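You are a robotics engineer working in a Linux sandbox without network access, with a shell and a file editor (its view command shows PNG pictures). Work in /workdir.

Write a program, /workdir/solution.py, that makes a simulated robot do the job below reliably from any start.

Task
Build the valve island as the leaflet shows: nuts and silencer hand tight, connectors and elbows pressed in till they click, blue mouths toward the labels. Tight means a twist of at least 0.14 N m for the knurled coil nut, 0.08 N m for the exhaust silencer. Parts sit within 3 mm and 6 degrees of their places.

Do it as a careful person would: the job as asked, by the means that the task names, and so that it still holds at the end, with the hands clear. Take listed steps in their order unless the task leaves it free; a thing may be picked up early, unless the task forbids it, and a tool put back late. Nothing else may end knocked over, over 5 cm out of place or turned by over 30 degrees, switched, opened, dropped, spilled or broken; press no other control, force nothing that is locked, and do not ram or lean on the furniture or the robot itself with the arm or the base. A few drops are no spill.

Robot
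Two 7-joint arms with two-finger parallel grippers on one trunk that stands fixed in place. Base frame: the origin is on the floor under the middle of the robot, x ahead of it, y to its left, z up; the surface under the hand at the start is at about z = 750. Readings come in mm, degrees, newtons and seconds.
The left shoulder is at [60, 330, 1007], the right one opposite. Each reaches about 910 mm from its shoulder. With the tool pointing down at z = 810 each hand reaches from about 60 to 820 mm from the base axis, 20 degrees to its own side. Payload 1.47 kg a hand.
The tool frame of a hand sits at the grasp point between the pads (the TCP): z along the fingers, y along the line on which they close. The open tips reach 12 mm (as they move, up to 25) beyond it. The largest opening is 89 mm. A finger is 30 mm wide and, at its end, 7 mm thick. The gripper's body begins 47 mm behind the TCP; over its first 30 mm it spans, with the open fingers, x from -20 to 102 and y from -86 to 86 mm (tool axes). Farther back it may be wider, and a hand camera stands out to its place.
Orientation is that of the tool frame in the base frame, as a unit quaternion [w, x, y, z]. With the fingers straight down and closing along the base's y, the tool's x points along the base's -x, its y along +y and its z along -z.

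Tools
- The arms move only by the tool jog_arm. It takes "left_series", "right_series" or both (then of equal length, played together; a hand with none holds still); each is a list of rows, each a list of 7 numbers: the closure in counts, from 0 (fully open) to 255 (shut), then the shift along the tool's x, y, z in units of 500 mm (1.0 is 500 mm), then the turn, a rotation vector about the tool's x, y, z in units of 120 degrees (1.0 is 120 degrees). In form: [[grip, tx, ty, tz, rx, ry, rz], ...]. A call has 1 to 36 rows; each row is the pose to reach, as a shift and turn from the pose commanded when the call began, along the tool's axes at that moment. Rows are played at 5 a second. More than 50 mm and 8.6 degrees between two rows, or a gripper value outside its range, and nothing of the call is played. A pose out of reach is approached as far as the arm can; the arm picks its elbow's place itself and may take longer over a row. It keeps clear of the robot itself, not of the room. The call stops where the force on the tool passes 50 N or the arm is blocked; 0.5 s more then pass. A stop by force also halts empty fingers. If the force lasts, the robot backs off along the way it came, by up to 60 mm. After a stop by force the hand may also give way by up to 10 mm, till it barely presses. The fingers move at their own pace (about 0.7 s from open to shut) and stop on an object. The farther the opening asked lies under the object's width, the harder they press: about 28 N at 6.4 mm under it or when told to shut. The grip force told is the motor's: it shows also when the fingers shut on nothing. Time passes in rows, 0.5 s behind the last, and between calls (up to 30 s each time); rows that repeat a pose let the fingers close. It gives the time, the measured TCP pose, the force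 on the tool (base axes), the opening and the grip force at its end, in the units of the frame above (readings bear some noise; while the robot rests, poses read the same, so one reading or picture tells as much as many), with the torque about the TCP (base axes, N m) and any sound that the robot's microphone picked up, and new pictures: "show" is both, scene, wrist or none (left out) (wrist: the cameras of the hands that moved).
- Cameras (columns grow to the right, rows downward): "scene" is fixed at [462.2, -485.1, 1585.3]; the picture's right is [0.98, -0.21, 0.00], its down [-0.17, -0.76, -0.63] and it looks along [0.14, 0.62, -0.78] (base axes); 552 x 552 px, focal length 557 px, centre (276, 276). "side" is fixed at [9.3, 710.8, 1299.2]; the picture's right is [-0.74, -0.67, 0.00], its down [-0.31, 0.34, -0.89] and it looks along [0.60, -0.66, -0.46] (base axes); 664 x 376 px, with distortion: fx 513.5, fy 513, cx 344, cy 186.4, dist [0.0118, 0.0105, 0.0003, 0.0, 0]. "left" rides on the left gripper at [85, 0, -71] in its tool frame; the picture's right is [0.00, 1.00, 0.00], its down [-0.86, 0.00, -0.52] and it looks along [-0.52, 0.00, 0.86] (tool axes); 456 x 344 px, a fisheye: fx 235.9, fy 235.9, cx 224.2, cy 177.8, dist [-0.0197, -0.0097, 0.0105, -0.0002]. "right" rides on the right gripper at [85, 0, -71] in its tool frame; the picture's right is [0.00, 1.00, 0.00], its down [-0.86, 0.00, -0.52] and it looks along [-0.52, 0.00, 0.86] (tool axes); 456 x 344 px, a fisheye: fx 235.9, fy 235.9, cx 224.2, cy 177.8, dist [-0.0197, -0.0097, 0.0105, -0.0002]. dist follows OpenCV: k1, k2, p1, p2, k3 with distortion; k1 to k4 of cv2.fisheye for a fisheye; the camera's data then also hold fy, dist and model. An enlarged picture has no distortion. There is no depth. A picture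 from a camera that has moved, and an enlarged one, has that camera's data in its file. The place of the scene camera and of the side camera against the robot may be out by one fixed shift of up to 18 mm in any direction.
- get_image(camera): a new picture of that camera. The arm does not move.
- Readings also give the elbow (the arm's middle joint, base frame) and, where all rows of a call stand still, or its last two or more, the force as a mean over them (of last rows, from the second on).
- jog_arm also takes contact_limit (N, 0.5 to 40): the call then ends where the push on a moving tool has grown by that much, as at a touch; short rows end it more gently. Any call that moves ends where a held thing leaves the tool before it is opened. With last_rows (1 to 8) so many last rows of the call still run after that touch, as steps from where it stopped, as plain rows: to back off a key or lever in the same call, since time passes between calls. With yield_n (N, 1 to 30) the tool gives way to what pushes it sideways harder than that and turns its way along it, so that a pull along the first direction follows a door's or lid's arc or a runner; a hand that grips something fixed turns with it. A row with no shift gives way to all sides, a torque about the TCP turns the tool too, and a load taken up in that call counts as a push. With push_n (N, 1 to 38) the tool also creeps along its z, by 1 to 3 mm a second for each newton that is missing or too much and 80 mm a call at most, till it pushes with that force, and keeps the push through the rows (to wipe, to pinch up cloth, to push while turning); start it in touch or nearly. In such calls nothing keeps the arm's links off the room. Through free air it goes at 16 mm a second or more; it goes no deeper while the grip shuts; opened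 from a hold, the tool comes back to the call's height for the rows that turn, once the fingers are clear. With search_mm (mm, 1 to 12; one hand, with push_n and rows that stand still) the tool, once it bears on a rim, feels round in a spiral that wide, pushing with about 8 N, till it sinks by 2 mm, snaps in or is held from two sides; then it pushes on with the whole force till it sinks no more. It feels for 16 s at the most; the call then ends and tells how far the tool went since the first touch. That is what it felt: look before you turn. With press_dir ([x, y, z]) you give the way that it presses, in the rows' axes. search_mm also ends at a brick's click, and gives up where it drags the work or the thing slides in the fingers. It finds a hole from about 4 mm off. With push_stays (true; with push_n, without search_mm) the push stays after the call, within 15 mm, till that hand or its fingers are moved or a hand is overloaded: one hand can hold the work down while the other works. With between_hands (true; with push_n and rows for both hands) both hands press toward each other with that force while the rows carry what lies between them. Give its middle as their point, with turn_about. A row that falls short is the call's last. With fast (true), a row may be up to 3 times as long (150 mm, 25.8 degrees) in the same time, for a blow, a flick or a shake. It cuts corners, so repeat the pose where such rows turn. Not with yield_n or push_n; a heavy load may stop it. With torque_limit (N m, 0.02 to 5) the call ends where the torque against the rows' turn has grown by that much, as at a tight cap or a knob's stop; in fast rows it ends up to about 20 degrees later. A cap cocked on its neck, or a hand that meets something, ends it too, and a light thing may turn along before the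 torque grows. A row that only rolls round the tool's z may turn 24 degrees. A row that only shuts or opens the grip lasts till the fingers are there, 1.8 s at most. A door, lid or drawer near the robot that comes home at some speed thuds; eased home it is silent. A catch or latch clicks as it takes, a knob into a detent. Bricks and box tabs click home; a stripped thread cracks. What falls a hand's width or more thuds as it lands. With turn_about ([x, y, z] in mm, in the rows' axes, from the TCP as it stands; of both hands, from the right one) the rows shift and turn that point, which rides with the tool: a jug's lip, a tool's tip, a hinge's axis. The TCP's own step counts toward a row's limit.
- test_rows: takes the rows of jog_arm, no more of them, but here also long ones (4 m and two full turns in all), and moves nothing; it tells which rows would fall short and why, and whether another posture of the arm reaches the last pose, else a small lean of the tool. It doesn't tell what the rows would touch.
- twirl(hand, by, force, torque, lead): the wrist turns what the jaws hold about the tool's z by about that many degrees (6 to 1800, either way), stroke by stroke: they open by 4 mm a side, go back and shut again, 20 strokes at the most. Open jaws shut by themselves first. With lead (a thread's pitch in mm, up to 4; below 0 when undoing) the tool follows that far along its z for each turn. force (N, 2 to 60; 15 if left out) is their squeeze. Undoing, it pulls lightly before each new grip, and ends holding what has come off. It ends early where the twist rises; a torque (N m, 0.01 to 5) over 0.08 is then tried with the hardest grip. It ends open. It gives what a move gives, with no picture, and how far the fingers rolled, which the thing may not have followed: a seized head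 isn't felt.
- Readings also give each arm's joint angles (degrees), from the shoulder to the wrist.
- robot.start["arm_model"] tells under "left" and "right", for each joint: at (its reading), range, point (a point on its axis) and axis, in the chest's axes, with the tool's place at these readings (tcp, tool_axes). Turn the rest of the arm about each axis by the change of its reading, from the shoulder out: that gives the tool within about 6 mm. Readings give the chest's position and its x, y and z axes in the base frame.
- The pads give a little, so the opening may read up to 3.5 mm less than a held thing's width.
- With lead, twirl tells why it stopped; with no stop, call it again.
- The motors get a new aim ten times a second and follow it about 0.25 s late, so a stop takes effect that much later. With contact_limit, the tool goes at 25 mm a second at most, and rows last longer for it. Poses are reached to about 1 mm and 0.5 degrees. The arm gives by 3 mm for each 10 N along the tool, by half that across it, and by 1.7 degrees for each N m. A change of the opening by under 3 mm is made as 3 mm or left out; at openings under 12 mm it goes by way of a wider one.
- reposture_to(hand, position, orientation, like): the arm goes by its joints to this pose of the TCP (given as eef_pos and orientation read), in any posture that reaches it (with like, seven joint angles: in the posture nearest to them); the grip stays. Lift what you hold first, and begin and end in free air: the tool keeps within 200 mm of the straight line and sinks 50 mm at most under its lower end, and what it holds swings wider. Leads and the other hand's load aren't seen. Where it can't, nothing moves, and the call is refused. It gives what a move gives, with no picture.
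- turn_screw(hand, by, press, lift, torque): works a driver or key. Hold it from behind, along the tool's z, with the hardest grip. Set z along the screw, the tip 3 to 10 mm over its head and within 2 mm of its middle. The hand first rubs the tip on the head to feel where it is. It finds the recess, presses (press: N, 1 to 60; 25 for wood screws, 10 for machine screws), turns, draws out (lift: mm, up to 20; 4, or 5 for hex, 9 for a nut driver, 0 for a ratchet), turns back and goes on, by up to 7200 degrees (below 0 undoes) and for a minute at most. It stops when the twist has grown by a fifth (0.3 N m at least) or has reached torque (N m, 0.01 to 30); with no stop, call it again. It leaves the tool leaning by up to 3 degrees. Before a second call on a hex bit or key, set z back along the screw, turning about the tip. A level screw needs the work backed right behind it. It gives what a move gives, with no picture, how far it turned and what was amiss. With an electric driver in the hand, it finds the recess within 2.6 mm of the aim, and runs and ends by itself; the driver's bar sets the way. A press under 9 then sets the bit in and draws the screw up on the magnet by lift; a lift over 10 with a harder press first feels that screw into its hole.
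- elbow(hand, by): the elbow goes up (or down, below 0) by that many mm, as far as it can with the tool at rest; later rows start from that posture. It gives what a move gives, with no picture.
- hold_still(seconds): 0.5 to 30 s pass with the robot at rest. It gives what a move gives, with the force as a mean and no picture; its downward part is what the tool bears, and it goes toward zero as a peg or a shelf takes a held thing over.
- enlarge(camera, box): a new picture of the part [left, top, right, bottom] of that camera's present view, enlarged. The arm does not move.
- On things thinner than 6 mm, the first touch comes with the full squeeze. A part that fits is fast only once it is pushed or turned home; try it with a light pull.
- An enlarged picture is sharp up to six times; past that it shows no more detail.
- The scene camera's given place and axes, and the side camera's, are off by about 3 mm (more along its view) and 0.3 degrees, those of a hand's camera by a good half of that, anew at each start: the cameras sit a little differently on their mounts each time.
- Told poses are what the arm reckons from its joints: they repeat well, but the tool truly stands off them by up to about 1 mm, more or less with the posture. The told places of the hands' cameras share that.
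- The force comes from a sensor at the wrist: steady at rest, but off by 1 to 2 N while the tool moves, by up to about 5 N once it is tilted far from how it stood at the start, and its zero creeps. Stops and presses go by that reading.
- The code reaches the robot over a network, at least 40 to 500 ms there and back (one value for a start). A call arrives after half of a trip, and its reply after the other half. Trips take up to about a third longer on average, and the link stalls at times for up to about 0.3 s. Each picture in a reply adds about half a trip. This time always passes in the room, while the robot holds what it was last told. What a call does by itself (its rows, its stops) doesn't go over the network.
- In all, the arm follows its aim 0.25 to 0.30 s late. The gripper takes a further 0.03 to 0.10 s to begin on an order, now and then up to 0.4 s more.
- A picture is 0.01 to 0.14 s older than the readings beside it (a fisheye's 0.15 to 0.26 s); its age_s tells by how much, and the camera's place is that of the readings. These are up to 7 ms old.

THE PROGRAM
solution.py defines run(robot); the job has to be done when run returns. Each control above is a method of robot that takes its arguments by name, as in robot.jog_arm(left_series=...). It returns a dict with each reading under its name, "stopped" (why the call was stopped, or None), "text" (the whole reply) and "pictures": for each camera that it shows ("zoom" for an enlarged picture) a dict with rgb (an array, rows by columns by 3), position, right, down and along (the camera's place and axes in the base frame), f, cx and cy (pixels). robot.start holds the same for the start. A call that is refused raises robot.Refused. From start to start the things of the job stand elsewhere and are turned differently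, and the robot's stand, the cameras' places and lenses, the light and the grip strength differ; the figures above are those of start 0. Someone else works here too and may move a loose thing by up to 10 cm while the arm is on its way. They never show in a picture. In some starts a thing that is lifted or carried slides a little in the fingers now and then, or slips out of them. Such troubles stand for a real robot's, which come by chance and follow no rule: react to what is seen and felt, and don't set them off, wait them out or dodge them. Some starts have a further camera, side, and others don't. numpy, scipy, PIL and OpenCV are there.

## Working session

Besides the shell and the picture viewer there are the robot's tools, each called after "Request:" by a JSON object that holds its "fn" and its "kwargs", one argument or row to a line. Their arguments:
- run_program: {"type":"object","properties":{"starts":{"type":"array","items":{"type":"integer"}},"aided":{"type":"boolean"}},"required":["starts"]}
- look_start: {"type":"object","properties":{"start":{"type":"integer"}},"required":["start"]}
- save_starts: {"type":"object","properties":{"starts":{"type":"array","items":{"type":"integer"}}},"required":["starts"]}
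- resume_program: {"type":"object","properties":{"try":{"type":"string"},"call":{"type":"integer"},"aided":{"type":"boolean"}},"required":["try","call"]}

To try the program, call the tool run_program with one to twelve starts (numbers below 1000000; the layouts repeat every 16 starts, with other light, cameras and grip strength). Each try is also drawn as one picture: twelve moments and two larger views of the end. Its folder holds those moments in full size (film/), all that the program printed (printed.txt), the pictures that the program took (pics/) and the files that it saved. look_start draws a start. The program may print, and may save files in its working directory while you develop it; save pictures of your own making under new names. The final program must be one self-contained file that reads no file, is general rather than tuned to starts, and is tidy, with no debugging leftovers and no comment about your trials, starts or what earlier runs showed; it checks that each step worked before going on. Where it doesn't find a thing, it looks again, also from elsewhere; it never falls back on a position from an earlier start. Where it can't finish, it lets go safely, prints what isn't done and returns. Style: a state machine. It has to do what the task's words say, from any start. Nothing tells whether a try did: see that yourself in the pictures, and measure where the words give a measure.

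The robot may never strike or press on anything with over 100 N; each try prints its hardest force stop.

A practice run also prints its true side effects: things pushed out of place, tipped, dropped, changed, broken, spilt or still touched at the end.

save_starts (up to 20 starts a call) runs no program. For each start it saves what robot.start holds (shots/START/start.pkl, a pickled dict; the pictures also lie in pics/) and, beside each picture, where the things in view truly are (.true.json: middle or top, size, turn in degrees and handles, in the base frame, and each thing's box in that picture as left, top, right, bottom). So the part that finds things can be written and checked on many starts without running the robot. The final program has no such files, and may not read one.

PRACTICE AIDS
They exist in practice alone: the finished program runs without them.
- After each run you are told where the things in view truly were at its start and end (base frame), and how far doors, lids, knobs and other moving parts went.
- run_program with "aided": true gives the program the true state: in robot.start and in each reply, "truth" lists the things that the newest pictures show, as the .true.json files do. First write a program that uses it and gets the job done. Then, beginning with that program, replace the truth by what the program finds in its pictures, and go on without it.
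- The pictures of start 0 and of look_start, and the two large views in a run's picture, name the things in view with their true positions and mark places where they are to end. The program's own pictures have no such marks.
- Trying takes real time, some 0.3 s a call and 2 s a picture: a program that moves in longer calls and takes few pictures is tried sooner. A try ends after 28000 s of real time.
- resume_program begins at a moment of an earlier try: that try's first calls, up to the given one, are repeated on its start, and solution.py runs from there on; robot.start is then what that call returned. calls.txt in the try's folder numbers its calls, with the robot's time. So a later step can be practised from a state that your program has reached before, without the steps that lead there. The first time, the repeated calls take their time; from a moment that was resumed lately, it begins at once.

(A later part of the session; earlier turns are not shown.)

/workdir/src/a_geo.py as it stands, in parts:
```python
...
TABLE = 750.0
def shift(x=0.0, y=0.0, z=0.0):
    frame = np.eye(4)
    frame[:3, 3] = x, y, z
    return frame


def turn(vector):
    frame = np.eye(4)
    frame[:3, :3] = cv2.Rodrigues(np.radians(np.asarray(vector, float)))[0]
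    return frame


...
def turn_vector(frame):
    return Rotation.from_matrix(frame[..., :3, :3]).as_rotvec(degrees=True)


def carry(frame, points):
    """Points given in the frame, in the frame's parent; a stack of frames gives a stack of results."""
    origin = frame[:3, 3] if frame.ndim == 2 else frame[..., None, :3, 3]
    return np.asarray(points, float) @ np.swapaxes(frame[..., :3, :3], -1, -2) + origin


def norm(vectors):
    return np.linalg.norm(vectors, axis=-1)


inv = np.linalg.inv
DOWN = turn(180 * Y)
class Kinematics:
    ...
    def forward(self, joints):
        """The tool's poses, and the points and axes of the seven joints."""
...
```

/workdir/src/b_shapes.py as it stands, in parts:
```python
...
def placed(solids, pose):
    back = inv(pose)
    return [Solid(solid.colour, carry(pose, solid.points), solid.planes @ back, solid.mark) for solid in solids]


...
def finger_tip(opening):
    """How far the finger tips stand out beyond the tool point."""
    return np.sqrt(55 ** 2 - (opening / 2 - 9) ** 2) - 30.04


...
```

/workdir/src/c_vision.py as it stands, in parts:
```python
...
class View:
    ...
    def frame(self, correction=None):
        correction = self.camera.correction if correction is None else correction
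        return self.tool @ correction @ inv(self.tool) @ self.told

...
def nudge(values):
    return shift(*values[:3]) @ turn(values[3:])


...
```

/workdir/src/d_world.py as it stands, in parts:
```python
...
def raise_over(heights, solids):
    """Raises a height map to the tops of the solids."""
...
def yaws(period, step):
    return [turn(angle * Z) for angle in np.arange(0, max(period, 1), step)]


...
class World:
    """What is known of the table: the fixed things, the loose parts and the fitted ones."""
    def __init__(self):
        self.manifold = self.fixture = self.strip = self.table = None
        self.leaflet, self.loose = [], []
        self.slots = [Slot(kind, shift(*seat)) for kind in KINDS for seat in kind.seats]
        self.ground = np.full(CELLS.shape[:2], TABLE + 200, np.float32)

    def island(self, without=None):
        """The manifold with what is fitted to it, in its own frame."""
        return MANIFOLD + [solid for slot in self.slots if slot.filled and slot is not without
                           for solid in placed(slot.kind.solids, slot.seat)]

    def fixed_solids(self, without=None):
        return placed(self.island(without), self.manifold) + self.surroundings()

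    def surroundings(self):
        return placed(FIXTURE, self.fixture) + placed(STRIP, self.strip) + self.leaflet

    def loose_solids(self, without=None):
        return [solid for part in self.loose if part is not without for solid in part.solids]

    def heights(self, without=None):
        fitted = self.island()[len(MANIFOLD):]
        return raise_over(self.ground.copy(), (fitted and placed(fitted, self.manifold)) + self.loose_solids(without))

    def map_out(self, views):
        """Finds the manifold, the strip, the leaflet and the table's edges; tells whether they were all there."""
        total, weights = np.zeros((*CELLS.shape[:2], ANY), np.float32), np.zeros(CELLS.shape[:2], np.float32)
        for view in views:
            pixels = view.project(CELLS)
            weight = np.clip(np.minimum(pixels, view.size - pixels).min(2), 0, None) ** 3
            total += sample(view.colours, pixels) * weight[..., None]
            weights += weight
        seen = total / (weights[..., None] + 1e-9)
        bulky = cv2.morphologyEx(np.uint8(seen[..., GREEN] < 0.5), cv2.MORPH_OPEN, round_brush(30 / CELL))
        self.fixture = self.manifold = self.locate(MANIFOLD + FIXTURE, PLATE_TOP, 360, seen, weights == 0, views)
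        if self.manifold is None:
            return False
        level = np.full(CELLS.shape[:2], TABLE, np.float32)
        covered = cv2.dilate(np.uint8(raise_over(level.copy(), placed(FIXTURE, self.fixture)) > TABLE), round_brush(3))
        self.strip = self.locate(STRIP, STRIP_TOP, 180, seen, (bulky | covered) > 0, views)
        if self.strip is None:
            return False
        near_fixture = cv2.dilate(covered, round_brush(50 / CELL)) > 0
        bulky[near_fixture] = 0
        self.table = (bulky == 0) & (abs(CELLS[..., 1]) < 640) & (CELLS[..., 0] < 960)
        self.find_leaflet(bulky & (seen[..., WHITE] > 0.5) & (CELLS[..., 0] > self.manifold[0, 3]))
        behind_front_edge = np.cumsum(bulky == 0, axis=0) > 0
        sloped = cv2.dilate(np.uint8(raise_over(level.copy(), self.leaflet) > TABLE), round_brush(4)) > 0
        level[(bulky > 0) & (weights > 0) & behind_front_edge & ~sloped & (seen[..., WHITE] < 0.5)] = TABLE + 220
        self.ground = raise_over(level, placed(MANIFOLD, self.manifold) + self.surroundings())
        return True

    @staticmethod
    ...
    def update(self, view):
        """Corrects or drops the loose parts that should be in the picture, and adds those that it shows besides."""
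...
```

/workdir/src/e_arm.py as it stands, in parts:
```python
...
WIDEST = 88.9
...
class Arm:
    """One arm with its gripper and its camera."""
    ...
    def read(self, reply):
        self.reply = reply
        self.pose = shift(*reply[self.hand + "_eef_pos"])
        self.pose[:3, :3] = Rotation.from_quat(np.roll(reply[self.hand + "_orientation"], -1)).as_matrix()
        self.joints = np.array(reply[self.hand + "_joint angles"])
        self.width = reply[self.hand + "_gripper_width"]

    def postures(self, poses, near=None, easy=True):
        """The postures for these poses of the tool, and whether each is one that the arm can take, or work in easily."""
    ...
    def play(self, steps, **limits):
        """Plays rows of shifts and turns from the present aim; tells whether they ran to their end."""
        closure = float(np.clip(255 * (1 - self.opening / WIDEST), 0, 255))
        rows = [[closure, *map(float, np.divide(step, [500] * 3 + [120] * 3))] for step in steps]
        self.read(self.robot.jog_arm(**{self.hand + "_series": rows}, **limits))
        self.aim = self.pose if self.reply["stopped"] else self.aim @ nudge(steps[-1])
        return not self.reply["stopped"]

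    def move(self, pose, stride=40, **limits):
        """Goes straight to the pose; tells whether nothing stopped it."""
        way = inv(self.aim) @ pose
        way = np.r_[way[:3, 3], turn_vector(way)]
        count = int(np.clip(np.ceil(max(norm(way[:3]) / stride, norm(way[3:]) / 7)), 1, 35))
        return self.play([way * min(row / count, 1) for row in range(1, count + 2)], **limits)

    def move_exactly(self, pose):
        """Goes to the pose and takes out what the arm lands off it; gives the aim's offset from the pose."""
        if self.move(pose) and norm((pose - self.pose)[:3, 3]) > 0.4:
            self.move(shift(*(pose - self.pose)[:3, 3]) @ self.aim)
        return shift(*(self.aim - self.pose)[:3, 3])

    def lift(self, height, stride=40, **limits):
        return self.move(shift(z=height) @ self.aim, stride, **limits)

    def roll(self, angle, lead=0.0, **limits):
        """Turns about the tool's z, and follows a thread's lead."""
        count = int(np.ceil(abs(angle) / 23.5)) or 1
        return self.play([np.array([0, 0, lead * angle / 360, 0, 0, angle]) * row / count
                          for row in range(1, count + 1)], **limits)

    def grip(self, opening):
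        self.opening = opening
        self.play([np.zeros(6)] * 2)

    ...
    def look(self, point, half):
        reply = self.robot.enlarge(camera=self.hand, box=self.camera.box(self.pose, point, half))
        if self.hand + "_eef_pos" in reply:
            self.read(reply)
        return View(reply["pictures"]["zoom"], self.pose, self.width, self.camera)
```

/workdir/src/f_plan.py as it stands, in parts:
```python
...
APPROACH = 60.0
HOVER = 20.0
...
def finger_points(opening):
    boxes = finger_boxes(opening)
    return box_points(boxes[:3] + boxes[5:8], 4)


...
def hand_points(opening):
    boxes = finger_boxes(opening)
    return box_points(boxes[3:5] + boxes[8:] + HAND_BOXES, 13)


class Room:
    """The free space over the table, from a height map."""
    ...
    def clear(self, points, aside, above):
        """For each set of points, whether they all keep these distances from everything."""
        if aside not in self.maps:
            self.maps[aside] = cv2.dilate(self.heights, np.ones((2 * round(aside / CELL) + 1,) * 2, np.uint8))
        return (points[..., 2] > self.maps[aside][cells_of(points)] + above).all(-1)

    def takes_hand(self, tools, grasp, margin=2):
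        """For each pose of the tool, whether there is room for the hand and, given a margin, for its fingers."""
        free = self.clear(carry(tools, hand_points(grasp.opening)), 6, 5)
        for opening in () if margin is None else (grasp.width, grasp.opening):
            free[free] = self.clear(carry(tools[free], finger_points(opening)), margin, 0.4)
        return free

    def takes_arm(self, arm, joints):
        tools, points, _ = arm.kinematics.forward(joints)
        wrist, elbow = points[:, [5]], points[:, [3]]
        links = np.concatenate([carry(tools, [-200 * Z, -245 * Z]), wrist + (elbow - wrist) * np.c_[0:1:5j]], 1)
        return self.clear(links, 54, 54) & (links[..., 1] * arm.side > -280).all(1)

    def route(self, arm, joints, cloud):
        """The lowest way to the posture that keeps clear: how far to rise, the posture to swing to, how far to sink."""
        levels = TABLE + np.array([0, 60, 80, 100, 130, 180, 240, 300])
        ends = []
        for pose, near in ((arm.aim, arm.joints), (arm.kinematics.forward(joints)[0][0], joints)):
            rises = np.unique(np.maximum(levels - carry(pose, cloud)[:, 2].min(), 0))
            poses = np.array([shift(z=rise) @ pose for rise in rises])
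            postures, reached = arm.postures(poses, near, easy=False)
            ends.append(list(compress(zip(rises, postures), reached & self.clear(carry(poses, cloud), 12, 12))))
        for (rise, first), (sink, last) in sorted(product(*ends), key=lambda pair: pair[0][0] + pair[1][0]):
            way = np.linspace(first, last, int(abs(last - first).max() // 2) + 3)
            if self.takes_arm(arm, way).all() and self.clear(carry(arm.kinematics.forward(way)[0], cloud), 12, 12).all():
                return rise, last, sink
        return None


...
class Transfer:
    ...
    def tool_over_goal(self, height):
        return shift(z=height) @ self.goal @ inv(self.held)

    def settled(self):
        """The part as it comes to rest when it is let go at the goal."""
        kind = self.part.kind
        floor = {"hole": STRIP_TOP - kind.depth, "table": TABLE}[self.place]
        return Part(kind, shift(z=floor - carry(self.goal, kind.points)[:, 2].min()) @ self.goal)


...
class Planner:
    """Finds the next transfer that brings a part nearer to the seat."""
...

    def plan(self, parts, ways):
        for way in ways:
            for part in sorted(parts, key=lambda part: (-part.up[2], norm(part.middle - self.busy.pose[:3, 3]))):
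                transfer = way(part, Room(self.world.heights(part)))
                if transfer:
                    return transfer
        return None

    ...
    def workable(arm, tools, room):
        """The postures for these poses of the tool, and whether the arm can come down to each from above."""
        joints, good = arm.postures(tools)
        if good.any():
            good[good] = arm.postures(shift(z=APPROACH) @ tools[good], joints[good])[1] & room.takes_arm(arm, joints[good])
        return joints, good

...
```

```bash
cd /workdir && python3 - <<'E'
def sub(f,a,b):
    s=open(f).read(); assert s.count(a)==1,(f,a,s.count(a)); open(f,'w').write(s.replace(a,b))
f='src/f_plan.py'
sub(f,'''how far to rise, the posture to swing to, how far to sink."""''','''how far to rise, the postures to pass, how far to sink."""''')
sub(f,'''        for (rise, first), (sink, last) in sorted(product(*ends), key=lambda pair: pair[0][0] + pair[1][0]):
            way = np.linspace(first, last, int(abs(last - first).max() // 2) + 3)
            if self.takes_arm(arm, way).all() and self.clear(carry(arm.kinematics.forward(way)[0], cloud), 12, 12).all():
                return rise, last, sink
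        return None
''','''        pairs = sorted(product(*ends), key=lambda pair: pair[0][0] + pair[1][0])
        for shrug, ((rise, first), (sink, last)) in product((0, 7, 15), pairs):
            raised = np.eye(7)[1] * -shrug
            stops = [first + raised, last + raised, last] if shrug else [last]
            way = np.concatenate([np.linspace(start, end, int(abs(end - start).max() // 2) + 4)
                                  for start, end in zip([first] + stops, stops)])
            if self.takes_arm(arm, way).all() and self.clear(carry(arm.kinematics.forward(way)[0], cloud), 12, 12).all():
                return rise, stops, sink
        return None
''')
f='src/e_arm.py'
sub(f,'''        self.aim = self.pose if self.reply["stopped"] else self.aim @ nudge(steps[-1])
        return not self.reply["stopped"]
''','''        done = not self.reply["stopped"] and "out of reach" not in self.reply["text"]
        self.aim = self.aim @ nudge(steps[-1]) if done else self.pose
        return done
''')
E
cat > src/g_job.py <<'E'


# ------------------------------------------------------------------------------------------ the job

SURVEY = ((376, 1110, 0, 330), (511, 1090, 15, 560), (652, 1077, 30, 790))  # tool x, z and lean; the x looked at
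PARKED = (-25, -42, 0, 144, 0, 78)
TOUCH, PRESS = 5.0, 28.0
STROKE = 300.0
MOST_SETBACKS, MOST_TRANSFERS = 14, 12


class Setback(Exception):
    """A step didn't work out."""


def ensure(condition, trouble):
    if not condition:
        raise Setback(trouble)


def apart(first, second):
    """The distance and the angle between two poses."""
    way = inv(first) @ second
    return norm(way[:3, 3]), norm(turn_vector(way))


class Job:
    """The state machine. Each state takes one step, checks it, and gives the state that follows."""

    def __init__(self, robot):
        self.robot = robot
        self.arms = [Arm(robot, hand) for hand in ("left", "right")]
        self.arm, self.world = self.arms[1], World()
        self.slot = self.transfer = None
        self.holding = self.calibrated = False
        self.setbacks = self.transfers = self.scans = self.misses = 0

    def run(self):
        state = self.survey
        while state:
            try:
                state = state()
            except (Setback, self.robot.Refused) as trouble:
                print(f"{state.__name__}: {trouble}")
                self.setbacks += 1
                state = self.recover if self.setbacks < MOST_SETBACKS else self.give_up

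    # Getting about

    def use(self, arm):
        if arm is not self.arm:
            self.park()
            self.arm = arm

    def park(self):
        self.travel(np.r_[PARKED, np.clip(self.arm.joints[6], -160, 160)])

    def travel(self, joints):
        arm, opening = self.arm, round(self.arm.width)
        cloud = [hand_points(opening), finger_points(opening)]
        if self.holding:
            cloud.append(carry(self.transfer.held, self.transfer.part.kind.points))
        route = Room(self.world.heights()).route(arm, joints, np.concatenate(cloud))
        ensure(route, "there is no clear way")
        rise, stops, sink = route
        ensure((rise < 1 or arm.lift(rise)) and all(map(arm.swing, stops)) and (sink < 1 or arm.lift(-sink)),
               "the arm was stopped on its way")

    def go(self, pose, near=None):
        (joints,), reached = self.arm.postures([pose], near, easy=False)
        ensure(reached, "the pose is out of reach")
        self.travel(joints)

    def scan(self):
        """Pictures of the whole table from above, each time from somewhat other places."""
        views, aside = [], (0, 70, -70)[self.scans % 3]
        self.scans += 1
        for arm in sorted(self.arms, key=lambda arm: (arm is self.arm) == self.calibrated, reverse=self.calibrated):
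            self.use(arm)
            arm.grip(WIDEST)
            for x, z, lean, ahead in SURVEY:
                self.go(shift(x, (265 + aside) * arm.side, z) @ turn(-lean * Y) @ turn(180 * Z) @ DOWN)
                views += [arm.look((ahead, y * arm.side, TABLE), 170) for y in (130, 400)]
        return views

    def views_round(self, point, half, count, height=190):
        """Pictures of the point from above, with the hand turned to as many sides."""
        arm, room = self.arm, Room(self.world.heights())
        poses = np.array([shift(*point) @ yaw @ DOWN @ shift(-35, 0, -height) for yaw in yaws(360, 20)])
        joints, good = Planner.workable(arm, poses, room)
        joints = joints[good][joints[good, 6].argsort()]
        ensure(len(joints), "the place can't be looked at")
        chosen = np.linspace(0, len(joints) - 1, 2 * count + 1).round().astype(int)[1::2]
        views = []
        for posture in joints[chosen[::1 if arm.joints[6] < 0 else -1]]:
            self.travel(posture)
            views.append(arm.look(point, half))
        return views

    def nearest_arm(self, point):
        return min(self.arms, key=lambda arm: norm(arm.kinematics.points[0] - point) - 60 * (arm is self.arm))

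    def planner(self):
        return Planner(self.world, self.arms, self.arm, self.world.manifold @ self.slot.seat)

    # Finding things

    def survey(self):
        views = self.scan()
        ensure(self.world.map_out(views), "the manifold or the holder strip wasn't found")
        for view in views:
            self.world.update(view)
        return self.calibrate

    def calibrate(self):
        """Finds how each camera really sits on its hand, and the exact places of the manifold and the strip."""
        world = self.world
        for arm in sorted(self.arms, key=lambda arm: arm is not self.arm):
            self.use(arm)
            middle = carry(world.manifold, 88 * X)
            views = self.views_round(middle, 135, 3)
            pose, support = fit(MANIFOLD + FIXTURE, world.manifold, views, world.loose_solids(), (3, 3, 0.5, 0, 0, 1),
                                shift(*middle), (5, 3, 2, 1.5, 1, 1), (1.5, 1.5, 1.5, 0.2, 0.2, 0.2))
            ensure(support > 0.4, "the manifold wasn't seen well enough")
            world.fixture = world.manifold = pose
            for view in views:
                world.update(view)
        middle = carry(world.strip, 84 * X)
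        self.use(self.nearest_arm(middle))
        views = self.views_round(middle, 120, 1, height=150)
        world.strip = max((fit(STRIP, pose, views, world.loose_solids(), (3, 3, 0.5, 0, 0, 2), shift(*middle), (6, 4, 2, 1.5, 1))
                           for pose in (world.strip, world.strip @ shift(168) @ turn(180 * Z))), key=lambda found: found[1])[0]
        world.update(views[0])
        world.settle()
        self.calibrated = True
        return self.choose

    def search(self):
        for view in self.scan():
            self.world.update(view)
        self.use(self.nearest_arm(self.world.manifold[:3, 3]))
        for view in self.views_round(carry(self.world.manifold, 88 * X), 150, 3):
            self.world.update(view)
        return self.choose

    def choose(self):
        world = self.world
        slot = next((slot for slot in world.slots if not slot.filled), None)
        if slot is None:
            return self.review
        if slot is not self.slot:
            self.slot, self.transfers = slot, 0
        self.transfers += 1
        if self.transfers > MOST_TRANSFERS:
            return self.give_up
        planner = self.planner()
        strays = [part for part in world.loose if world.is_on_manifold(part)]
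        self.transfer = (planner.plan([part for part in strays if part.kind is slot.kind], (planner.advance,))
                         or planner.plan(strays, (planner.clear_away,))
                         or planner.plan([part for part in world.loose if part.kind is slot.kind]))
        return self.reach if self.transfer else self.search

    # Taking a part

    def reach(self):
        """Goes over the part, looks at it from close by, and plans again from what that shows."""
        world, transfer = self.world, self.transfer
        self.use(transfer.arm)
        arm, sought = self.arm, transfer.part
        arm.grip(transfer.grasp.opening)
        self.go(shift(z=APPROACH) @ transfer.pick, transfer.joints)
        world.loose.remove(sought)
        world.update(arm.look(sought.middle, 65))
        found = [part for part in world.loose if part.kind is sought.kind and norm(part.middle - sought.middle) < 20]
        if not found:
            self.look_round(sought.middle)
            return self.choose
        planner = self.planner()
        self.transfer = planner.plan(found, None if sought.kind is self.slot.kind else (planner.clear_away,))
        if not self.transfer:
            return self.choose
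        distance, angle = apart(self.transfer.pick, transfer.pick)
        if self.transfer.arm is arm and distance < 15 and angle < 25 and abs(self.transfer.joints - arm.joints).max() < 60:
            return self.grasp
        self.transfers += 0.5
        return self.reach if self.transfers < MOST_TRANSFERS else self.give_up

    def look_round(self, point):
        self.use(self.nearest_arm(point))
        toward_robot = self.arm.kinematics.points[0] - point
        spot = point + toward_robot * max(0, 1 - 620 / norm(toward_robot[:2]))
        for view in self.views_round(np.r_[spot[:2], TABLE], 190, 2, height=240):
            self.world.update(view)

    def grasp(self):
        arm, transfer = self.arm, self.transfer
        arm.opening = transfer.grasp.opening
        offset = arm.move_exactly(shift(z=APPROACH - 15) @ transfer.pick)
        arm.move(offset @ transfer.pick, stride=5, contact_limit=TOUCH)
        ensure(arm.pose[2, 3] < transfer.pick[2, 3] + 2.5, "the fingers met something on their way down")
        held = inv(arm.pose) @ transfer.pick @ transfer.held
        transfer.held = shift(*(held - transfer.held)[:3, 3] * (1, 0, 1)) @ transfer.held
        arm.grip(max(transfer.grasp.width - 9, 0))
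        self.holding = True
        self.check_grip()
        self.world.loose.remove(transfer.part)
        ensure(arm.lift(18, stride=5, contact_limit=12), "the part didn't come free")
        return self.carry

    def check_grip(self):
        ensure(abs(self.arm.width - self.transfer.grasp.width + 0.5) < 3.5, "the part isn't held as it should be")

    def carry(self):
        transfer = self.transfer
        self.check_grip()
        self.go(transfer.tool_over_goal(transfer.entry + HOVER), transfer.goal_joints)
        self.check_grip()
        self.misses = 0
        return self.align

    # Putting it in place

    def align(self):
        """Measures, in one picture, how the part lies in the fingers and where its goal is."""
        arm, world, transfer = self.arm, self.world, self.transfer
        kind = transfer.part.kind
        view = arm.look(carry(arm.pose @ transfer.held, kind.middle) - (transfer.entry + HOVER) / 2 * Z, 60)
        self.measure_hold(view)
        view.gripper += placed(kind.solids, arm.pose @ transfer.held)
        if transfer.place == "seat":
            seat = self.measure_seat(view)
            upright = shift(*seat[:3, 3]) @ turn(yaw_of(transfer.goal) * Z)
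            transfer.goal = upright if kind.turns else seat
        elif transfer.place == "hole":
            strip, support = fit(STRIP, world.strip, [view], world.loose_solids(), (1.5, 1.5, 0.3, 0, 0, 0.5),
                                 shift(*transfer.goal[:3, 3]))
            ensure(support > 0.3, "the strip wasn't seen")
            transfer.goal, world.strip = strip @ inv(world.strip) @ transfer.goal, strip
        world.update(view)
        tool = transfer.tool_over_goal(0)
        crowded = any(norm(part.middle - carry(transfer.goal, kind.middle)) < kind.radius + 15 for part in world.loose)
        ensure(not crowded, "another part lies in the way")
        ensure(Room(world.heights()).takes_hand(tool[None], transfer.grasp, None)[0], "there is no room for the hand")
        if transfer.place == "seat":
            slide, lean = apart(transfer.held @ shift(*kind.middle), inv(transfer.grasp.tool) @ shift(*kind.middle))
            ensure(slide < 6 and lean < 12, "the part has slid in the fingers")
            ensure(not kind.turns or (abs(transfer.held[0, 3]) < 2 and lean < 5), "the part is off the hand's axis")
        return self.lower

    def measure_hold(self, view):
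        arm, transfer = self.arm, self.transfer
        kind, others = transfer.part.kind, self.world.fixed_solids() + self.world.loose_solids()
        pads = arm.pose @ shift(z=finger_tip(transfer.grasp.width) - 8)
        pose, support = fit(kind.solids, arm.pose @ transfer.held, [view], others, (2, 0.4, 1, 0.4, 4, 0.6), pads)
        for x, z, pitch in product((0, -5, 5), (0, 5), (0, -15, 15, -35, 35)):
            if support < 0.55:
                guess = pads @ nudge([x, 0, z, 0, pitch, 0]) @ inv(pads) @ arm.pose @ transfer.held
                pose, support = max((pose, support), fit(kind.solids, guess, [view], others, (3, 0.4, 3, 0.4, 8, 0.6), pads),
                                    key=lambda found: found[1])
        ensure(support > 0.3, "the part wasn't made out in the fingers")
        transfer.held = inv(arm.pose) @ pose

    def measure_seat(self, view):
        """The seat's pose; a connector's goes by the coil that it plugs onto."""
        world, slot = self.world, self.slot
        others = world.surroundings() + world.loose_solids()
        about = shift(*(world.manifold @ slot.seat)[:3, 3])
        pose, support = fit(world.island(slot), world.manifold, [view], others, (1.5, 1.5, 0.4, 0, 0, 0.4), about)
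        ensure(support > 0.3, "the manifold wasn't seen")
        world.manifold = pose
        if slot.kind is not CONNECTOR:
            return pose @ slot.seat
        coil = next(other for other in world.slots if other.kind is COIL and other.seat[0, 3] == slot.seat[0, 3])
        base = fit(COIL.solids, pose @ coil.seat, [view], world.fixed_solids(coil), (0.5, 0.5, 0, 0, 0, 1.5))[0]
        return base @ inv(coil.seat) @ slot.seat

    def tool_at_goal(self):
        """A part with a thread is turned about an upright tool, whichever way it leans in the fingers."""
        transfer = self.transfer
        if transfer.place != "seat" or not transfer.part.kind.turns:
            return transfer.tool_over_goal(0)
        tool = transfer.goal @ transfer.grasp.tool
        return shift(*(transfer.goal - tool @ transfer.held)[:3, 3]) @ tool

    def lower(self):
        """Lowers the part till it touches."""
        arm, transfer = self.arm, self.transfer
        kind = transfer.part.kind
        aside = shift(*((0, 0), (0, 0), (1.2, 0), (-1.2, 0), (0, 1.2), (0, -1.2))[self.misses])
        self.target = aside @ self.tool_at_goal()
        offset = arm.move_exactly(shift(z=transfer.entry + 4) @ self.target)
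        beyond = 0 if transfer.place == "hole" else 1.5
        arm.move(offset @ shift(z=-beyond) @ self.target, stride=1.3, contact_limit=TOUCH)
        self.check_grip()
        if transfer.place == "seat" and (kind.clicks or kind.turns):
            return self.press if kind.clicks else self.screw
        return self.release if self.height() < (6 if transfer.place == "table" else 2.5) else self.back_off

    def height(self):
        """How far the part stands over its goal."""
        return self.arm.pose[2, 3] - self.target[2, 3]

    def back_off(self):
        transfer = self.transfer
        self.arm.move(shift(z=transfer.entry + HOVER - self.height()) @ self.arm.pose, stride=8)
        self.check_grip()
        self.misses += 1
        ensure(self.misses < 6, "the part doesn't go in")
        return self.align

    def press(self):
        arm = self.arm
        arm.lift(-self.height() - 18, stride=1.0, contact_limit=PRESS)
        self.clicked = "snap" in arm.reply["text"]
        arm.move(arm.pose)
        return self.release if self.clicked or self.height() < 2.5 else self.back_off

    def screw(self):
        """Turns the part down stroke by stroke, and then till the fingers slip on it."""
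        arm, kind = self.arm, self.transfer.part.kind
        tight = 0
        for stroke in range(round(kind.turns * 360 / STROKE) + 8):
            room = 165 - arm.joints[6] * arm.screw_sense
            if not arm.roll(min(room, STROKE), lead=1, torque_limit=1.15 * kind.twist):
                tight += 1
                if tight == 2:
                    return self.release
                arm.roll(min(165 - arm.joints[6] * arm.screw_sense, 180))
            self.check_grip()
            self.regrip()
        return self.release

    def regrip(self):
        arm, transfer = self.arm, self.transfer
        arm.grip(transfer.grasp.opening)
        self.holding = False
        arm.roll(-135 - arm.joints[6] * arm.screw_sense)
        upright = turn(yaw_of(arm.aim @ inv(transfer.grasp.tool)) * Z)
        arm.move(shift(*transfer.goal[:3, 3] + 1.3 * Z) @ upright @ transfer.grasp.tool)
        arm.grip(max(transfer.grasp.width - 9, 0))
        self.check_grip()

    def release(self):
        arm, transfer = self.arm, self.transfer
        arm.grip(transfer.grasp.opening)
        self.holding = False
        if transfer.place != "seat":
            self.world.loose.append(transfer.settled())
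        ensure(arm.lift(APPROACH - 10, stride=12), "the hand didn't come free")
        return self.inspect if transfer.place == "seat" else self.choose

    def inspect(self):
        slot = self.slot
        view = self.arm.look(carry(self.world.manifold @ slot.seat, slot.kind.middle), 60)
        self.measure_seat(view)
        ensure(self.sits_well(slot, [view]), "the part doesn't sit in its place")
        slot.filled = True
        return self.choose

    def sits_well(self, slot, views):
        seat = self.world.manifold @ slot.seat
        pose, support = fit(slot.kind.solids, seat, views, self.world.fixed_solids(slot) + self.world.loose_solids(),
                            (0.5, 0.5, 3, 0.5, 0.5, 4 * bool(slot.kind.period)))
        distance, angle = apart(seat, pose)
        return support > 0.35 and distance < 2.4 and angle < 5

    # Ending

    def recover(self):
        return self.give_up

    def review(self):
        self.park()
        print("The valve island is built.")

    def give_up(self):
        print("Not done:", ", ".join(slot.kind.name for slot in self.world.slots if not slot.filled))


def run(robot):
    Job(robot).run()
E
python3 - <<'E'
def sub(f,a,b):
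    s=open(f).read(); assert s.count(a)==1,(f,a,s.count(a)); open(f,'w').write(s.replace(a,b))
sub('src/a_geo.py','''def carry(frame''','''def yaw_of(frame):
    return np.degrees(np.arctan2(frame[1, 0] - frame[0, 1], frame[0, 0] + frame[1, 1]))


def carry(frame''')
sub('src/f_plan.py','''    def plan(self, parts, ways):
        for way in ways:''','''    def plan(self, parts, ways=None):
        for way in ways or (self.advance, self.shift_aside):''')
f='src/d_world.py'
sub(f,'''        self.ground = raise_over(level, placed(MANIFOLD, self.manifold) + self.surroundings())
        return True
''','''        self.clutter = level
        self.settle()
        return True

    def settle(self):
        self.ground = raise_over(self.clutter.copy(), placed(MANIFOLD, self.manifold) + self.surroundings())

    def is_on_manifold(self, part):
        x, y, z = carry(inv(self.manifold), part.middle)
        return -40 < x < 216 and -62 < y < 58 and z > 0
''')
sub(f,'self.manifold = self.fixture = self.strip = self.table = None','self.manifold = self.fixture = self.strip = self.table = self.clutter = None')
f='src/g_job.py'
sub(f,'''        for arm in sorted(self.arms, key=lambda arm: (arm is self.arm) == self.calibrated, reverse=self.calibrated):''','''        for arm in self.arms:''')
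sub(f,'self.slot = self.transfer = None','self.slot = self.transfer = self.target = None')
sub(f,'self.holding = self.calibrated = False','self.holding = self.calibrated = self.clicked = False')
E
cat > dev/spy.py <<'E'


# ---- practice only
import pickle, time, sys, traceback
np.set_printoptions(precision=1, suppress=True, linewidth=200)
LOG = open('log.txt', 'w', buffering=1)
def log(*a): print(*a, file=LOG)
class Spy:
    def __init__(s, robot):
        s._r = robot; s.start = robot.start; s.Refused = robot.Refused; s.n = 0; s.truth = {}; s.time = 0
        s.rec = open('replies.pkl', 'wb') if not hasattr(robot, 'replay') else None
        s.keep(robot.start)
    def keep(s, r):
        if s.rec:
            if isinstance(r, dict): r = dict(r, pictures={k: dict(p, rgb=cv2.imencode('.png', p['rgb'])[1]) for k, p in r.get('pictures', {}).items()})
            pickle.dump(r, s.rec); s.rec.flush()
    def __getattr__(s, name):
        def call(**k):
            s.n += 1
            try: r = getattr(s._r, name)(**k)
            except s.Refused as e:
                s.keep(str(e)); log(f'    #{s.n} {name} REFUSED {str(e)[:150]}'); raise
            s.keep(r); s.time = r.get('time', s.time)
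            if isinstance(r.get('truth'), list): s.last_truth = r['truth']
            if name != 'enlarge':
                h = k.get('hand') or ('left' if 'left_series' in k else 'right')
                extra = [l for l in r['text'].split('\n') if 'heard' in l or 'reach' in l]
                log(f"    #{s.n} {name[:3]} {h[0]} t{r['time']:.0f} {np.array(r[h+'_eef_pos'])} F{r[h+'_force']} M{r[h+'_wrist_torque'][2]} w{r[h+'_gripper_width']}/{r[h+'_gripper_force']} J{np.round(r[h+'_joint angles']).astype(int).tolist()}",
                    {a: b for a, b in k.items() if 'limit' in a or a == 'fast'} or '', (r['stopped'] or '')[:110], *extra)
            return r
        return call
_fit = fit
def fit(solids, pose, views, others, spread, about=None, *a, **k):
    out = _fit(solids, pose, views, others, spread, about, *a, **k)
    who = sys._getframe(1).f_code.co_name
    if who not in ('identify', 'update', 'locate'):
        A = shift(*pose[:3, 3]) if about is None else about; D = inv(A) @ out[0] @ inv(pose) @ A
        log(f'    fit {who} #{SPY.n} support {out[1]:.2f} moved {D[:3, 3]} {turn_vector(D)}')
    return out
def truth_of(kind, point):
    T = [t for t in getattr(SPY, 'last_truth', []) if kind.name in t['name'].split()[-1]]
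    if not T: return ''
    t = min(T, key=lambda t: norm(np.array(t['centre']) - point))
    return f"TRUTH {t['centre']} yaw {t['yaw']} tilt {t['tilt']} z {t['foot_top_z']} vs {point}"
def _wrap(name):
    old = getattr(Job, name)
    def state(self):
        t = self.transfer
        log(f'{name} t{SPY.time:.0f} cpu{time.process_time():.0f}', f'{t.arm.hand} {t.part.kind.name} {t.part.middle} up{t.part.up} -> {t.place} {t.goal[:3,3]} pen{t.grasp.penalty:.0f}' if name in ('reach', 'grasp') else '',
            truth_of(t.part.kind, t.part.middle) if name == 'grasp' else '')
        try: nxt = old(self)
        except Setback as e: log('SETBACK', name, e); raise
        if name == 'align': log('   ', truth_of(t.part.kind, carry(self.arm.pose @ t.held, t.part.kind.middle)), 'goal', t.goal[:3, 3], round(yaw_of(t.goal), 1))
        if name in ('lower', 'press'): log(f'    height {self.height():.1f}')
        if name == 'inspect': log('   ', truth_of(t.part.kind, carry(t.goal, t.part.kind.middle)))
        if name in ('calibrate', 'search', 'survey'): log('   ', self.world.manifold[:3, 3], self.world.strip[:3, 3], [(p.kind.name, p.middle.round().astype(int).tolist()) for p in self.world.loose])
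        return nxt
    state.__name__ = name
    setattr(Job, name, state)
for _n in 'survey calibrate search choose reach grasp carry align lower back_off press screw tighten release inspect push_home put_down recover review give_up'.split():
    if hasattr(Job, _n): _wrap(_n)
def run(robot):
    global SPY, JOB
    SPY = Spy(robot); JOB = Job(SPY)
    try: JOB.run()
    except Exception: log(traceback.format_exc()); raise
    log(f'END t{SPY.time:.0f} cpu{time.process_time():.0f} calls {SPY.n} setbacks {JOB.setbacks}')
E
cat > dev/mk.sh <<'E'
cd /workdir; cat src/*.py > solution.py; [ "$1" = clean ] || cat dev/spy.py >> solution.py; python3 -c "compile(open('solution.py').read(),'s','exec')"; wc -l solution.py
E
sh dev/mk.sh; python3 -m pyflakes solution.py 2>&1 | head
```

```text
1594 solution.py
python3.13: No module named pyflakes
```

Request:
{"fn": "run_program", "kwargs": {
  "starts": [6],
  "aided": true
}}

```text
start 6: the program ran to its end; ended at 169 s after 109 calls; force stops 0; side effects: vi coil4 is still touched; picture: runs/026_start6/film.png
truly, at the start (base frame, mm): valve coil middle [707.0, 233.0, 765.0], turned 31.0 degrees; valve coil middle [398.0, 377.0, 765.0], turned 133.0 degrees; valve coil middle [654.0, 416.0, 765.0], turned -92.0 degrees; valve coil middle [497.0, 321.0, 765.0], turned -67.0 degrees; knurled coil nut middle [396.0, 8.0, 756.0], turned 139.0 degrees; knurled coil nut middle [399.0, 180.0, 756.0], turned -107.0 degrees; knurled coil nut middle [647.0, 355.0, 756.0], turned 106.0 degrees; knurled coil nut middle [546.0, 381.0, 756.0], turned -36.0 degrees; coil connector middle [732.0, 27.0, 761.0], turned -96.0 degrees; coil connector middle [405.0, 82.0, 761.0], turned 114.0 degrees; coil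 connector middle [737.0, -258.0, 761.0], turned 137.0 degrees; coil connector middle [745.0, -82.0, 761.0], turned 171.0 degrees; air elbow middle [674.0, 147.0, 757.0], turned 94.0 degrees; air elbow middle [495.0, -176.0, 757.0], turned -135.0 degrees; air elbow middle [438.0, -249.0, 757.0], turned -2.0 degrees; air elbow middle [607.0, -147.0, 757.0], turned -162.0 degrees
truly, at the end (base frame, mm): valve coil middle [577.0, 162.0, 797.0], turned -90.0 degrees; valve coil middle [398.0, 377.0, 765.0], turned 133.0 degrees; valve coil middle [654.0, 416.0, 765.0], turned -92.0 degrees; valve coil middle [578.0, 116.0, 856.0], turned -90.0 degrees; knurled coil nut middle [396.0, 8.0, 756.0], turned 139.0 degrees; knurled coil nut middle [399.0, 180.0, 756.0], turned -107.0 degrees; knurled coil nut middle [647.0, 355.0, 756.0], turned 106.0 degrees; knurled coil nut middle [546.0, 381.0, 756.0], turned -36.0 degrees; coil connector middle [732.0, 27.0, 761.0], turned -96.0 degrees; coil connector middle [405.0, 82.0, 761.0], turned 114.0 degrees; coil connector middle [737.0, -258.0, 761.0], turned 137.0 degrees; coil connector middle [745.0, -82.0, 761.0], turned 171.0 degrees; air elbow middle [674.0, 147.0, 757.0], turned 94.0 degrees; air elbow middle [495.0, -176.0, 757.0], turned -135.0 degrees; air elbow middle [438.0, -249.0, 757.0], turned -2.0 degrees; air elbow middle [607.0, -147.0, 757.0], turned -162.0 degrees
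back_off: the part doesn't go in
Not done: coil, coil, coil, nut, nut, nut, nut, silencer, connector, connector, connector, connector, elbow, elbow, elbow, elbow
```

```bash
cd /workdir && cut -c1-230 runs/026_start6/log.txt | head -120
```

```text
survey t0 cpu1  
    #1 rep r t2 [ 304.3 -444.3 1017.7] F[0.0, 0.2, 0.2] M0.01 w88.9/0.1 J[-22, -42, -2, 144, -1, 78, -136]  
    #2 jog l t3 [ 381.2  262.8 1086.9] F[-0.1, -0.1, -0.1] M0.0 w88.9/0.0 J[50, -34, -28, 124, -15, 87, -152]  
    #3 rep l t6 [ 374.9  266.9 1106. ] F[0.1, 0.1, 0.2] M0.0 w88.9/0.0 J[29, -31, -12, 122, -7, 88, -71]  
    #4 rep l t8 [ 376.3  264.5 1109.8] F[0.0, -0.1, -0.3] M-0.01 w88.9/0.1 J[10, -29, 1, 121, 0, 88, 11]  
    #7 rep l t10 [ 511.2  265.1 1089. ] F[-0.2, 0.0, -0.7] M0.0 w88.9/0.0 J[9, -16, 0, 118, -3, 64, 10]  
    #10 rep l t12 [ 651.9  264.8 1077.2] F[0.2, -0.2, 0.0] M0.02 w88.9/0.0 J[7, 1, 0, 109, -6, 40, 11]  
    #13 rep l t14 [ 304.8  444.3 1018.2] F[0.1, -0.4, -0.1] M-0.01 w88.9/0.1 J[-25, -42, 0, 144, 0, 78, 11]  
    #14 jog r t15 [ 304.4 -444.3 1017.8] F[0.0, 0.0, 0.7] M0.0 w88.9/0.0 J[-22, -42, -2, 144, -2, 78, -136]  
    #15 rep r t17 [ 354.2 -365.6 1065.9] F[-0.2, 0.0, 0.4] M0.0 w88.9/0.1 J[-5, -36, -1, 132, -1, 83, -62]  
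    #16 rep r t19 [ 375.6 -264.8 1109.9] F[-0.1, -0.2, 0.1] M0.0 w88.9/0.1 J[11, -29, 0, 121, 0, 89, 11]  
    #19 rep r t21 [ 510.7 -264.5 1089.5] F[-0.2, 0.0, 0.6] M0.0 w88.9/0.1 J[9, -16, 0, 118, -3, 64, 10]  
    #22 rep r t23 [ 652.  -265.1 1077.1] F[-0.4, 0.0, 0.3] M0.0 w88.9/0.1 J[8, 1, -1, 109, -6, 40, 11]  
    [563.7 161.7 782. ] [ 677.8 -162.4  772. ] [('connector', [403, 82, 761]), ('nut', [394, 4, 756]), ('nut', [399, 181, 756]), ('coil', [400, 378, 765]), ('coil', [499, 321, 765]), ('connector', [730, 23, 761]), ('coil', [710, 2
calibrate t23 cpu13  
    #25 rep r t37 [536.1  96.8 972.2] F[-0.3, -0.1, 0.5] M-0.01 w88.9/0.0 J[41, 35, 2, 67, -1, 77, 82]  
    #27 rep r t40 [536.   51.3 972.2] F[-0.2, -0.1, 0.4] M0.0 w88.9/0.1 J[38, 28, 1, 79, 0, 73, -1]  
    #29 rep r t42 [580.   42.9 971.9] F[-0.4, 0.3, 0.4] M-0.01 w88.9/0.1 J[36, 36, 0, 67, 0, 78, -84]  
    fit calibrate #30 support 0.89 moved [ 0.1 -0.4 -0.1] [0.  0.  0.6]
    #31 rep r t46 [ 304.1 -443.8 1017.6] F[-0.2, 0.0, -0.1] M0.01 w88.9/0.1 J[-24, -42, 0, 144, 0, 78, -84]  
    #32 rep l t49 [556.4  38.6 971.9] F[-0.4, -0.1, -0.2] M0.0 w88.9/0.0 J[30, 20, 1, 90, 0, 70, 110]  
    #34 rep l t52 [529.9  85.4 971.9] F[-0.1, 0.1, -0.3] M0.0 w88.9/0.0 J[25, 11, 3, 102, -1, 66, 8]  
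    #36 rep l t55 [580.3 103.3 971.9] F[0.0, -0.1, -0.3] M-0.01 w88.9/0.1 J[22, 19, 2, 92, 0, 70, -96]  
    fit calibrate #37 support 0.81 moved [-0.4 -0.3  0. ] [ 0.   0.  -0.6]
    #38 rep l t59 [ 304.9  444.1 1017.4] F[0.0, 0.0, -0.4] M-0.01 w88.9/0.0 J[-24, -42, 0, 144, 0, 78, -96]  
    #39 rep r t62 [645.9 -90.1 921.9] F[0.0, -0.1, 0.2] M0.01 w88.9/0.1 J[21, 35, 1, 76, 0, 69, 3]  
    fit <genexpr> #40 support 0.91 moved [2.  1.3 0.7] [0.  0.  0.7]
    fit <genexpr> #40 support 0.98 moved [2.  1.2 0.6] [0.  0.  0.7]
    [563.4 161.  782. ] [680.5   6.8 772.6] [('connector', [407, 84, 761]), ('nut', [396, 10, 756]), ('nut', [400, 180, 756]), ('coil', [400, 378, 765]), ('coil', [500, 321, 765]), ('connector', [733, 27, 761]), ('coil', [709, 233
choose t62 cpu17  
reach t62 cpu17 left coil [709.2 233.3 765. ] up[0. 0. 1.] -> seat [563.4 161.  782. ] pen0 
    #41 rep r t65 [ 303.9 -443.9 1017.5] F[-0.2, 0.3, 0.0] M0.01 w88.9/0.0 J[-25, -42, 0, 144, 0, 78, 2]  
    #42 jog l t66 [ 304.9  444.2 1017.9] F[-0.1, 0.0, -0.4] M0.0 w29.7/0.0 J[-24, -42, 0, 144, 0, 78, -96]  
    #43 rep l t70 [ 544.5  395.6 1013. ] F[0.0, 0.1, -0.1] M0.0 w29.7/0.1 J[-10, 2, 3, 106, 0, 72, 16]  
    #44 rep l t72 [716.8 219.9 844.5] F[0.2, -0.2, -0.3] M0.0 w29.7/0.0 J[9, 46, 1, 70, 0, 64, 129]  
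grasp t72 cpu18 left coil [708.6 233.2 765. ] up[0. 0. 1.] -> seat [563.4 161.  782. ] pen0 TRUTH [707.0, 233.0, 765.0] yaw 31.0 tilt 0 z [750.0, 780.0] vs [708.6 233.2 765. ]
    #46 jog l t74 [716.  219.7 829.7] F[-0.3, -0.1, -0.3] M0.0 w29.7/0.1 J[9, 47, 0, 71, 0, 62, 130]  
    #47 jog l t75 [715.8 221.3 829.8] F[0.0, 0.0, -0.4] M0.0 w29.7/0.2 J[9, 47, 0, 71, 0, 62, 130]  
    #48 jog l t78 [716.2 220.3 785.2] F[-0.1, 0.0, -0.1] M-0.01 w29.7/0.0 J[10, 51, 0, 72, 0, 57, 130] {'contact_limit': 5.0} 
    #49 jog l t79 [716.2 220.3 785.5] F[0.1, 0.0, 0.1] M-0.02 w22.0/23.5 J[10, 51, 0, 72, 0, 57, 130]  
    #50 jog l t81 [716.  219.9 803.1] F[0.1, 0.0, -1.1] M-0.01 w22.0/23.3 J[10, 49, 0, 72, 0, 59, 130] {'contact_limit': 12} 
carry t81 cpu18  
    #51 rep l t84 [562.9 161.1 874.9] F[0.1, 0.2, -0.6] M0.01 w22.0/23.5 J[17, 17, 2, 111, -1, 52, 19]  
align t84 cpu18  
    fit measure_hold #52 support 0.72 moved [-0.1 -0.1  0.9] [ 0.  -2.   0.3]
    fit measure_seat #52 support 0.83 moved [-0.7  0.2  0.1] [ 0.   0.  -0.2]
    TRUTH [577.0, 162.0, 854.0] yaw -90.0 tilt 0 z [839.0, 869.0] vs [577.6 161.1 853.3] goal [562.7 161.1 782.1] -90.7
lower t84 cpu18  
    #53 jog l t85 [562.1 160.7 860.2] F[0.3, -0.1, -0.9] M0.0 w22.0/23.5 J[18, 17, 1, 114, -1, 47, 19]  
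    #54 jog l t89 [561.9 160.9 844.7] F[0.0, 0.1, -0.8] M0.01 w22.0/23.2 J[18, 19, 1, 115, -1, 45, 20] {'contact_limit': 5.0} stopped in row 15 (left hand): the force on the tool changed by as much as was asked; the commanded pose
    height 26.6
back_off t89 cpu18  
    #55 jog l t91 [561.8 160.9 876.6] F[0.0, 0.0, -1.0] M0.0 w22.0/23.1 J[17, 16, 2, 113, -1, 49, 19]  
align t91 cpu18  
    fit measure_hold #56 support 0.71 moved [-0.1 -0.1 -0.1] [ 0.  -0.   0.1]
    fit measure_seat #56 support 0.83 moved [ 0.1  0.1 -0.1] [0.  0.  0.1]
    TRUTH [577.0, 161.0, 856.0] yaw -90.0 tilt 2 z [840.0, 872.0] vs [577.1 160.8 855.6] goal [562.8 161.2 782. ] -90.7
lower t91 cpu18  
    #57 jog l t92 [562.5 161.2 860.7] F[0.5, 0.1, -0.7] M0.0 w22.0/23.1 J[17, 17, 2, 114, -1, 47, 19]  
    #58 jog l t93 [562.6 161.4 859.2] F[0.1, 0.2, -0.6] M0.0 w22.0/23.4 J[17, 17, 2, 114, -1, 47, 19]  
    #59 jog l t97 [562.  160.6 845.5] F[-0.3, 0.2, -0.2] M0.0 w22.0/23.2 J[17, 19, 2, 114, -1, 45, 20] {'contact_limit': 5.0} stopped in row 15 (left hand): the force on the tool changed by as much as was asked; the commanded pose
    height 27.5
back_off t97 cpu18  
    #60 jog l t98 [563.  161.  875.7] F[0.0, 0.3, -0.9] M-0.01 w22.0/23.3 J[17, 16, 2, 113, -1, 49, 19]  
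align t98 cpu18  
    fit measure_hold #61 support 0.72 moved [ 0.2 -0.2 -0.2] [ 0.   0.1 -0. ]
    fit measure_seat #61 support 0.83 moved [ 0.1  0.  -0.2] [0. 0. 0.]
    TRUTH [578.0, 162.0, 856.0] yaw -90.0 tilt 2 z [840.0, 871.0] vs [578.5 161.2 854.9] goal [562.9 161.2 781.8] -90.7
lower t98 cpu19  
    #62 jog l t100 [564.1 161.6 859.8] F[0.1, 0.3, -0.7] M0.0 w22.0/23.5 J[17, 17, 1, 114, -2, 47, 20]  
    #63 jog l t101 [563.5 160.5 859.6] F[0.3, 0.4, -0.8] M0.0 w22.0/23.6 J[18, 17, 2, 114, -2, 47, 20]  
    #64 jog l t103 [562.7 160.4 855.5] F[-0.4, 0.3, -0.6] M-0.01 w22.0/23.6 J[18, 18, 2, 114, -2, 46, 20] {'contact_limit': 5.0} stopped in row 6 (left hand): the force on the tool changed by as much as was asked; the commanded po
    height 37.9
back_off t103 cpu19  
    #65 jog l t104 [563.7 160.9 876.5] F[0.1, 0.3, -1.0] M-0.01 w22.0/23.4 J[17, 16, 2, 113, -2, 49, 20]  
align t104 cpu19  
    fit measure_hold #66 support 0.72 moved [-0.1  0.1  0.3] [-0. -0.  0.]
    fit measure_seat #66 support 0.83 moved [-0.  -0.1 -0.1] [ 0.  0. -0.]
    TRUTH [579.0, 162.0, 856.0] yaw -90.0 tilt 2 z [840.0, 872.0] vs [579.3 160.9 855.4] goal [562.9 161.1 781.6] -90.7
lower t104 cpu19  
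    #67 jog l t106 [561.8 160.5 860.9] F[0.1, 0.3, -0.9] M-0.01 w22.0/23.9 J[17, 17, 2, 114, -1, 47, 19]  
    #68 jog l t107 [561.1 161.2 859.1] F[-0.2, 0.1, -0.8] M0.0 w22.0/23.3 J[17, 17, 2, 114, -1, 47, 19]  
    #69 jog l t114 [561.9 161.1 818. ] F[0.2, 0.0, 0.2] M0.0 w22.0/22.9 J[17, 22, 2, 116, -1, 41, 19] {'contact_limit': 5.0} stopped in row 34 (left hand): the force on the tool changed by as much as was asked; the commanded pose 
    height 0.2
release t114 cpu19  
    #70 jog l t115 [561.9 161.1 818. ] F[0.1, 0.0, 0.0] M0.0 w30.1/0.1 J[17, 22, 2, 116, -1, 41, 19]  
    #71 jog l t117 [562.2 160.4 867.9] F[0.2, 0.3, -0.2] M-0.01 w30.1/0.1 J[17, 17, 2, 113, -1, 48, 19]  
inspect t117 cpu19  
    fit measure_seat #72 support 0.80 moved [0.1 0.3 0.1] [0. 0. 0.]
    fit sits_well #72 support 0.67 moved [-0.5  0.1 -0.6] [-0.   0.  -0.1]
    TRUTH [577.0, 162.0, 797.0] yaw -90.0 tilt 0 z [782.0, 812.0] vs [577.8 160.9 796.6]
choose t117 cpu19  
reach t117 cpu19 left coil [500.  320.9 765. ] up[0. 0. 1.] -> seat [562.5 116.3 781.8] pen0 
    #73 jog l t118 [562.2 160.5 867.8] F[0.1, 0.3, -0.1] M0.0 w30.1/0.0 J[17, 17, 2, 113, -1, 48, 19]  
    #74 rep l t120 [486.1 316.1 844.6] F[0.1, 0.1, 0.0] M0.0 w30.1/0.0 J[8, 3, -7, 136, 0, 41, 25]  
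grasp t120 cpu20 left coil [497.8 320.9 765. ] up[0. 0. 1.] -> seat [562.5 116.3 781.8] pen0 TRUTH [497.0, 321.0, 765.0] yaw -67.0 tilt 0 z [750.0, 780.0] vs [497.8 320.9 765. ]
    #76 jog l t122 [483.4 315.7 829.8] F[0.2, 0.2, -0.2] M0.0 w30.1/0.1 J[8, 4, -6, 137, 1, 38, 24]  
    #77 jog l t123 [484.3 315.1 829.6] F[0.2, 0.3, -0.3] M-0.01 w30.1/0.0 J[8, 4, -6, 137, 1, 38, 24]  
    #78 jog l t125 [484.  314.9 785.4] F[-0.2, 0.1, -0.3] M0.0 w30.1/0.1 J[2, 10, 0, 138, 0, 31, 24] {'contact_limit': 5.0} 
    #79 jog l t127 [484.  314.9 785.5] F[-0.1, 0.1, -0.2] M0.0 w22.0/22.5 J[2, 10, 0, 138, 0, 31, 24]  
    #80 jog l t128 [484.7 314.8 803.6] F[-0.1, 0.1, -0.7] M-0.01 w22.0/22.0 J[2, 8, 0, 138, 0, 34, 24] {'contact_limit': 12} 
carry t128 cpu20  
    #81 rep l t130 [562.1 116.2 915.3] F[0.0, -0.2, -1.1] M-0.01 w22.0/22.5 J[23, 17, 0, 104, 0, 59, 23]  
    #82 jog l t131 [562.3 116.1 875.1] F[-0.1, -0.1, -0.7] M0.0 w22.0/22.2 J[23, 20, 0, 107, 0, 53, 22]  
align t131 cpu20  
    fit measure_hold #83 support 0.73 moved [-0.7 -0.2  0.8] [-0.  -1.6  0.3]
    fit measure_seat #83 support 0.75 moved [-0.1 -0.2 -0.2] [0. 0. 0.]
    TRUTH [577.0, 117.0, 854.0] yaw -91.0 tilt 0 z [839.0, 869.0] vs [576.6 116.  853.5] goal [562.3 116.2 781.6] -90.6
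lower t131 cpu20  
    #84 jog l t132 [562.5 116.  859.7] F[0.1, -0.2, -0.8] M-0.01 w22.0/22.2 J[23, 20, 0, 110, -1, 48, 24]  
    #85 jog l t136 [562.  115.9 844.8] F[-0.4, -0.1, -0.9] M0.0 w22.0/22.4 J[23, 22, 0, 110, -1, 46, 24] {'contact_limit': 5.0} stopped in row 15 (left hand): the force on the tool changed by as much as was asked; the commanded po
    height 27.0
back_off t136 cpu20  
    #86 jog l t138 [562.6 115.8 876.6] F[0.0, 0.4, -0.9] M-0.01 w22.0/22.5 J[23, 19, 0, 109, -1, 51, 24]  
align t138 cpu20  
    fit measure_hold #87 support 0.72 moved [ 0.   0.  -0.2] [-0.  -0.   0.1]
    fit measure_seat #87 support 0.74 moved [ 0.2 -0.1  0.1] [0. 0. 0.]
    TRUTH [577.0, 116.0, 856.0] yaw -90.0 tilt 2 z [841.0, 872.0] vs [577.5 115.7 855.6] goal [562.6 116.1 781.7] -90.6
lower t138 cpu21  
    #88 jog l t139 [563.  115.8 859.9] F[0.1, -0.2, -0.9] M0.0 w22.0/22.3 J[23, 20, 0, 109, -1, 49, 23]  
```

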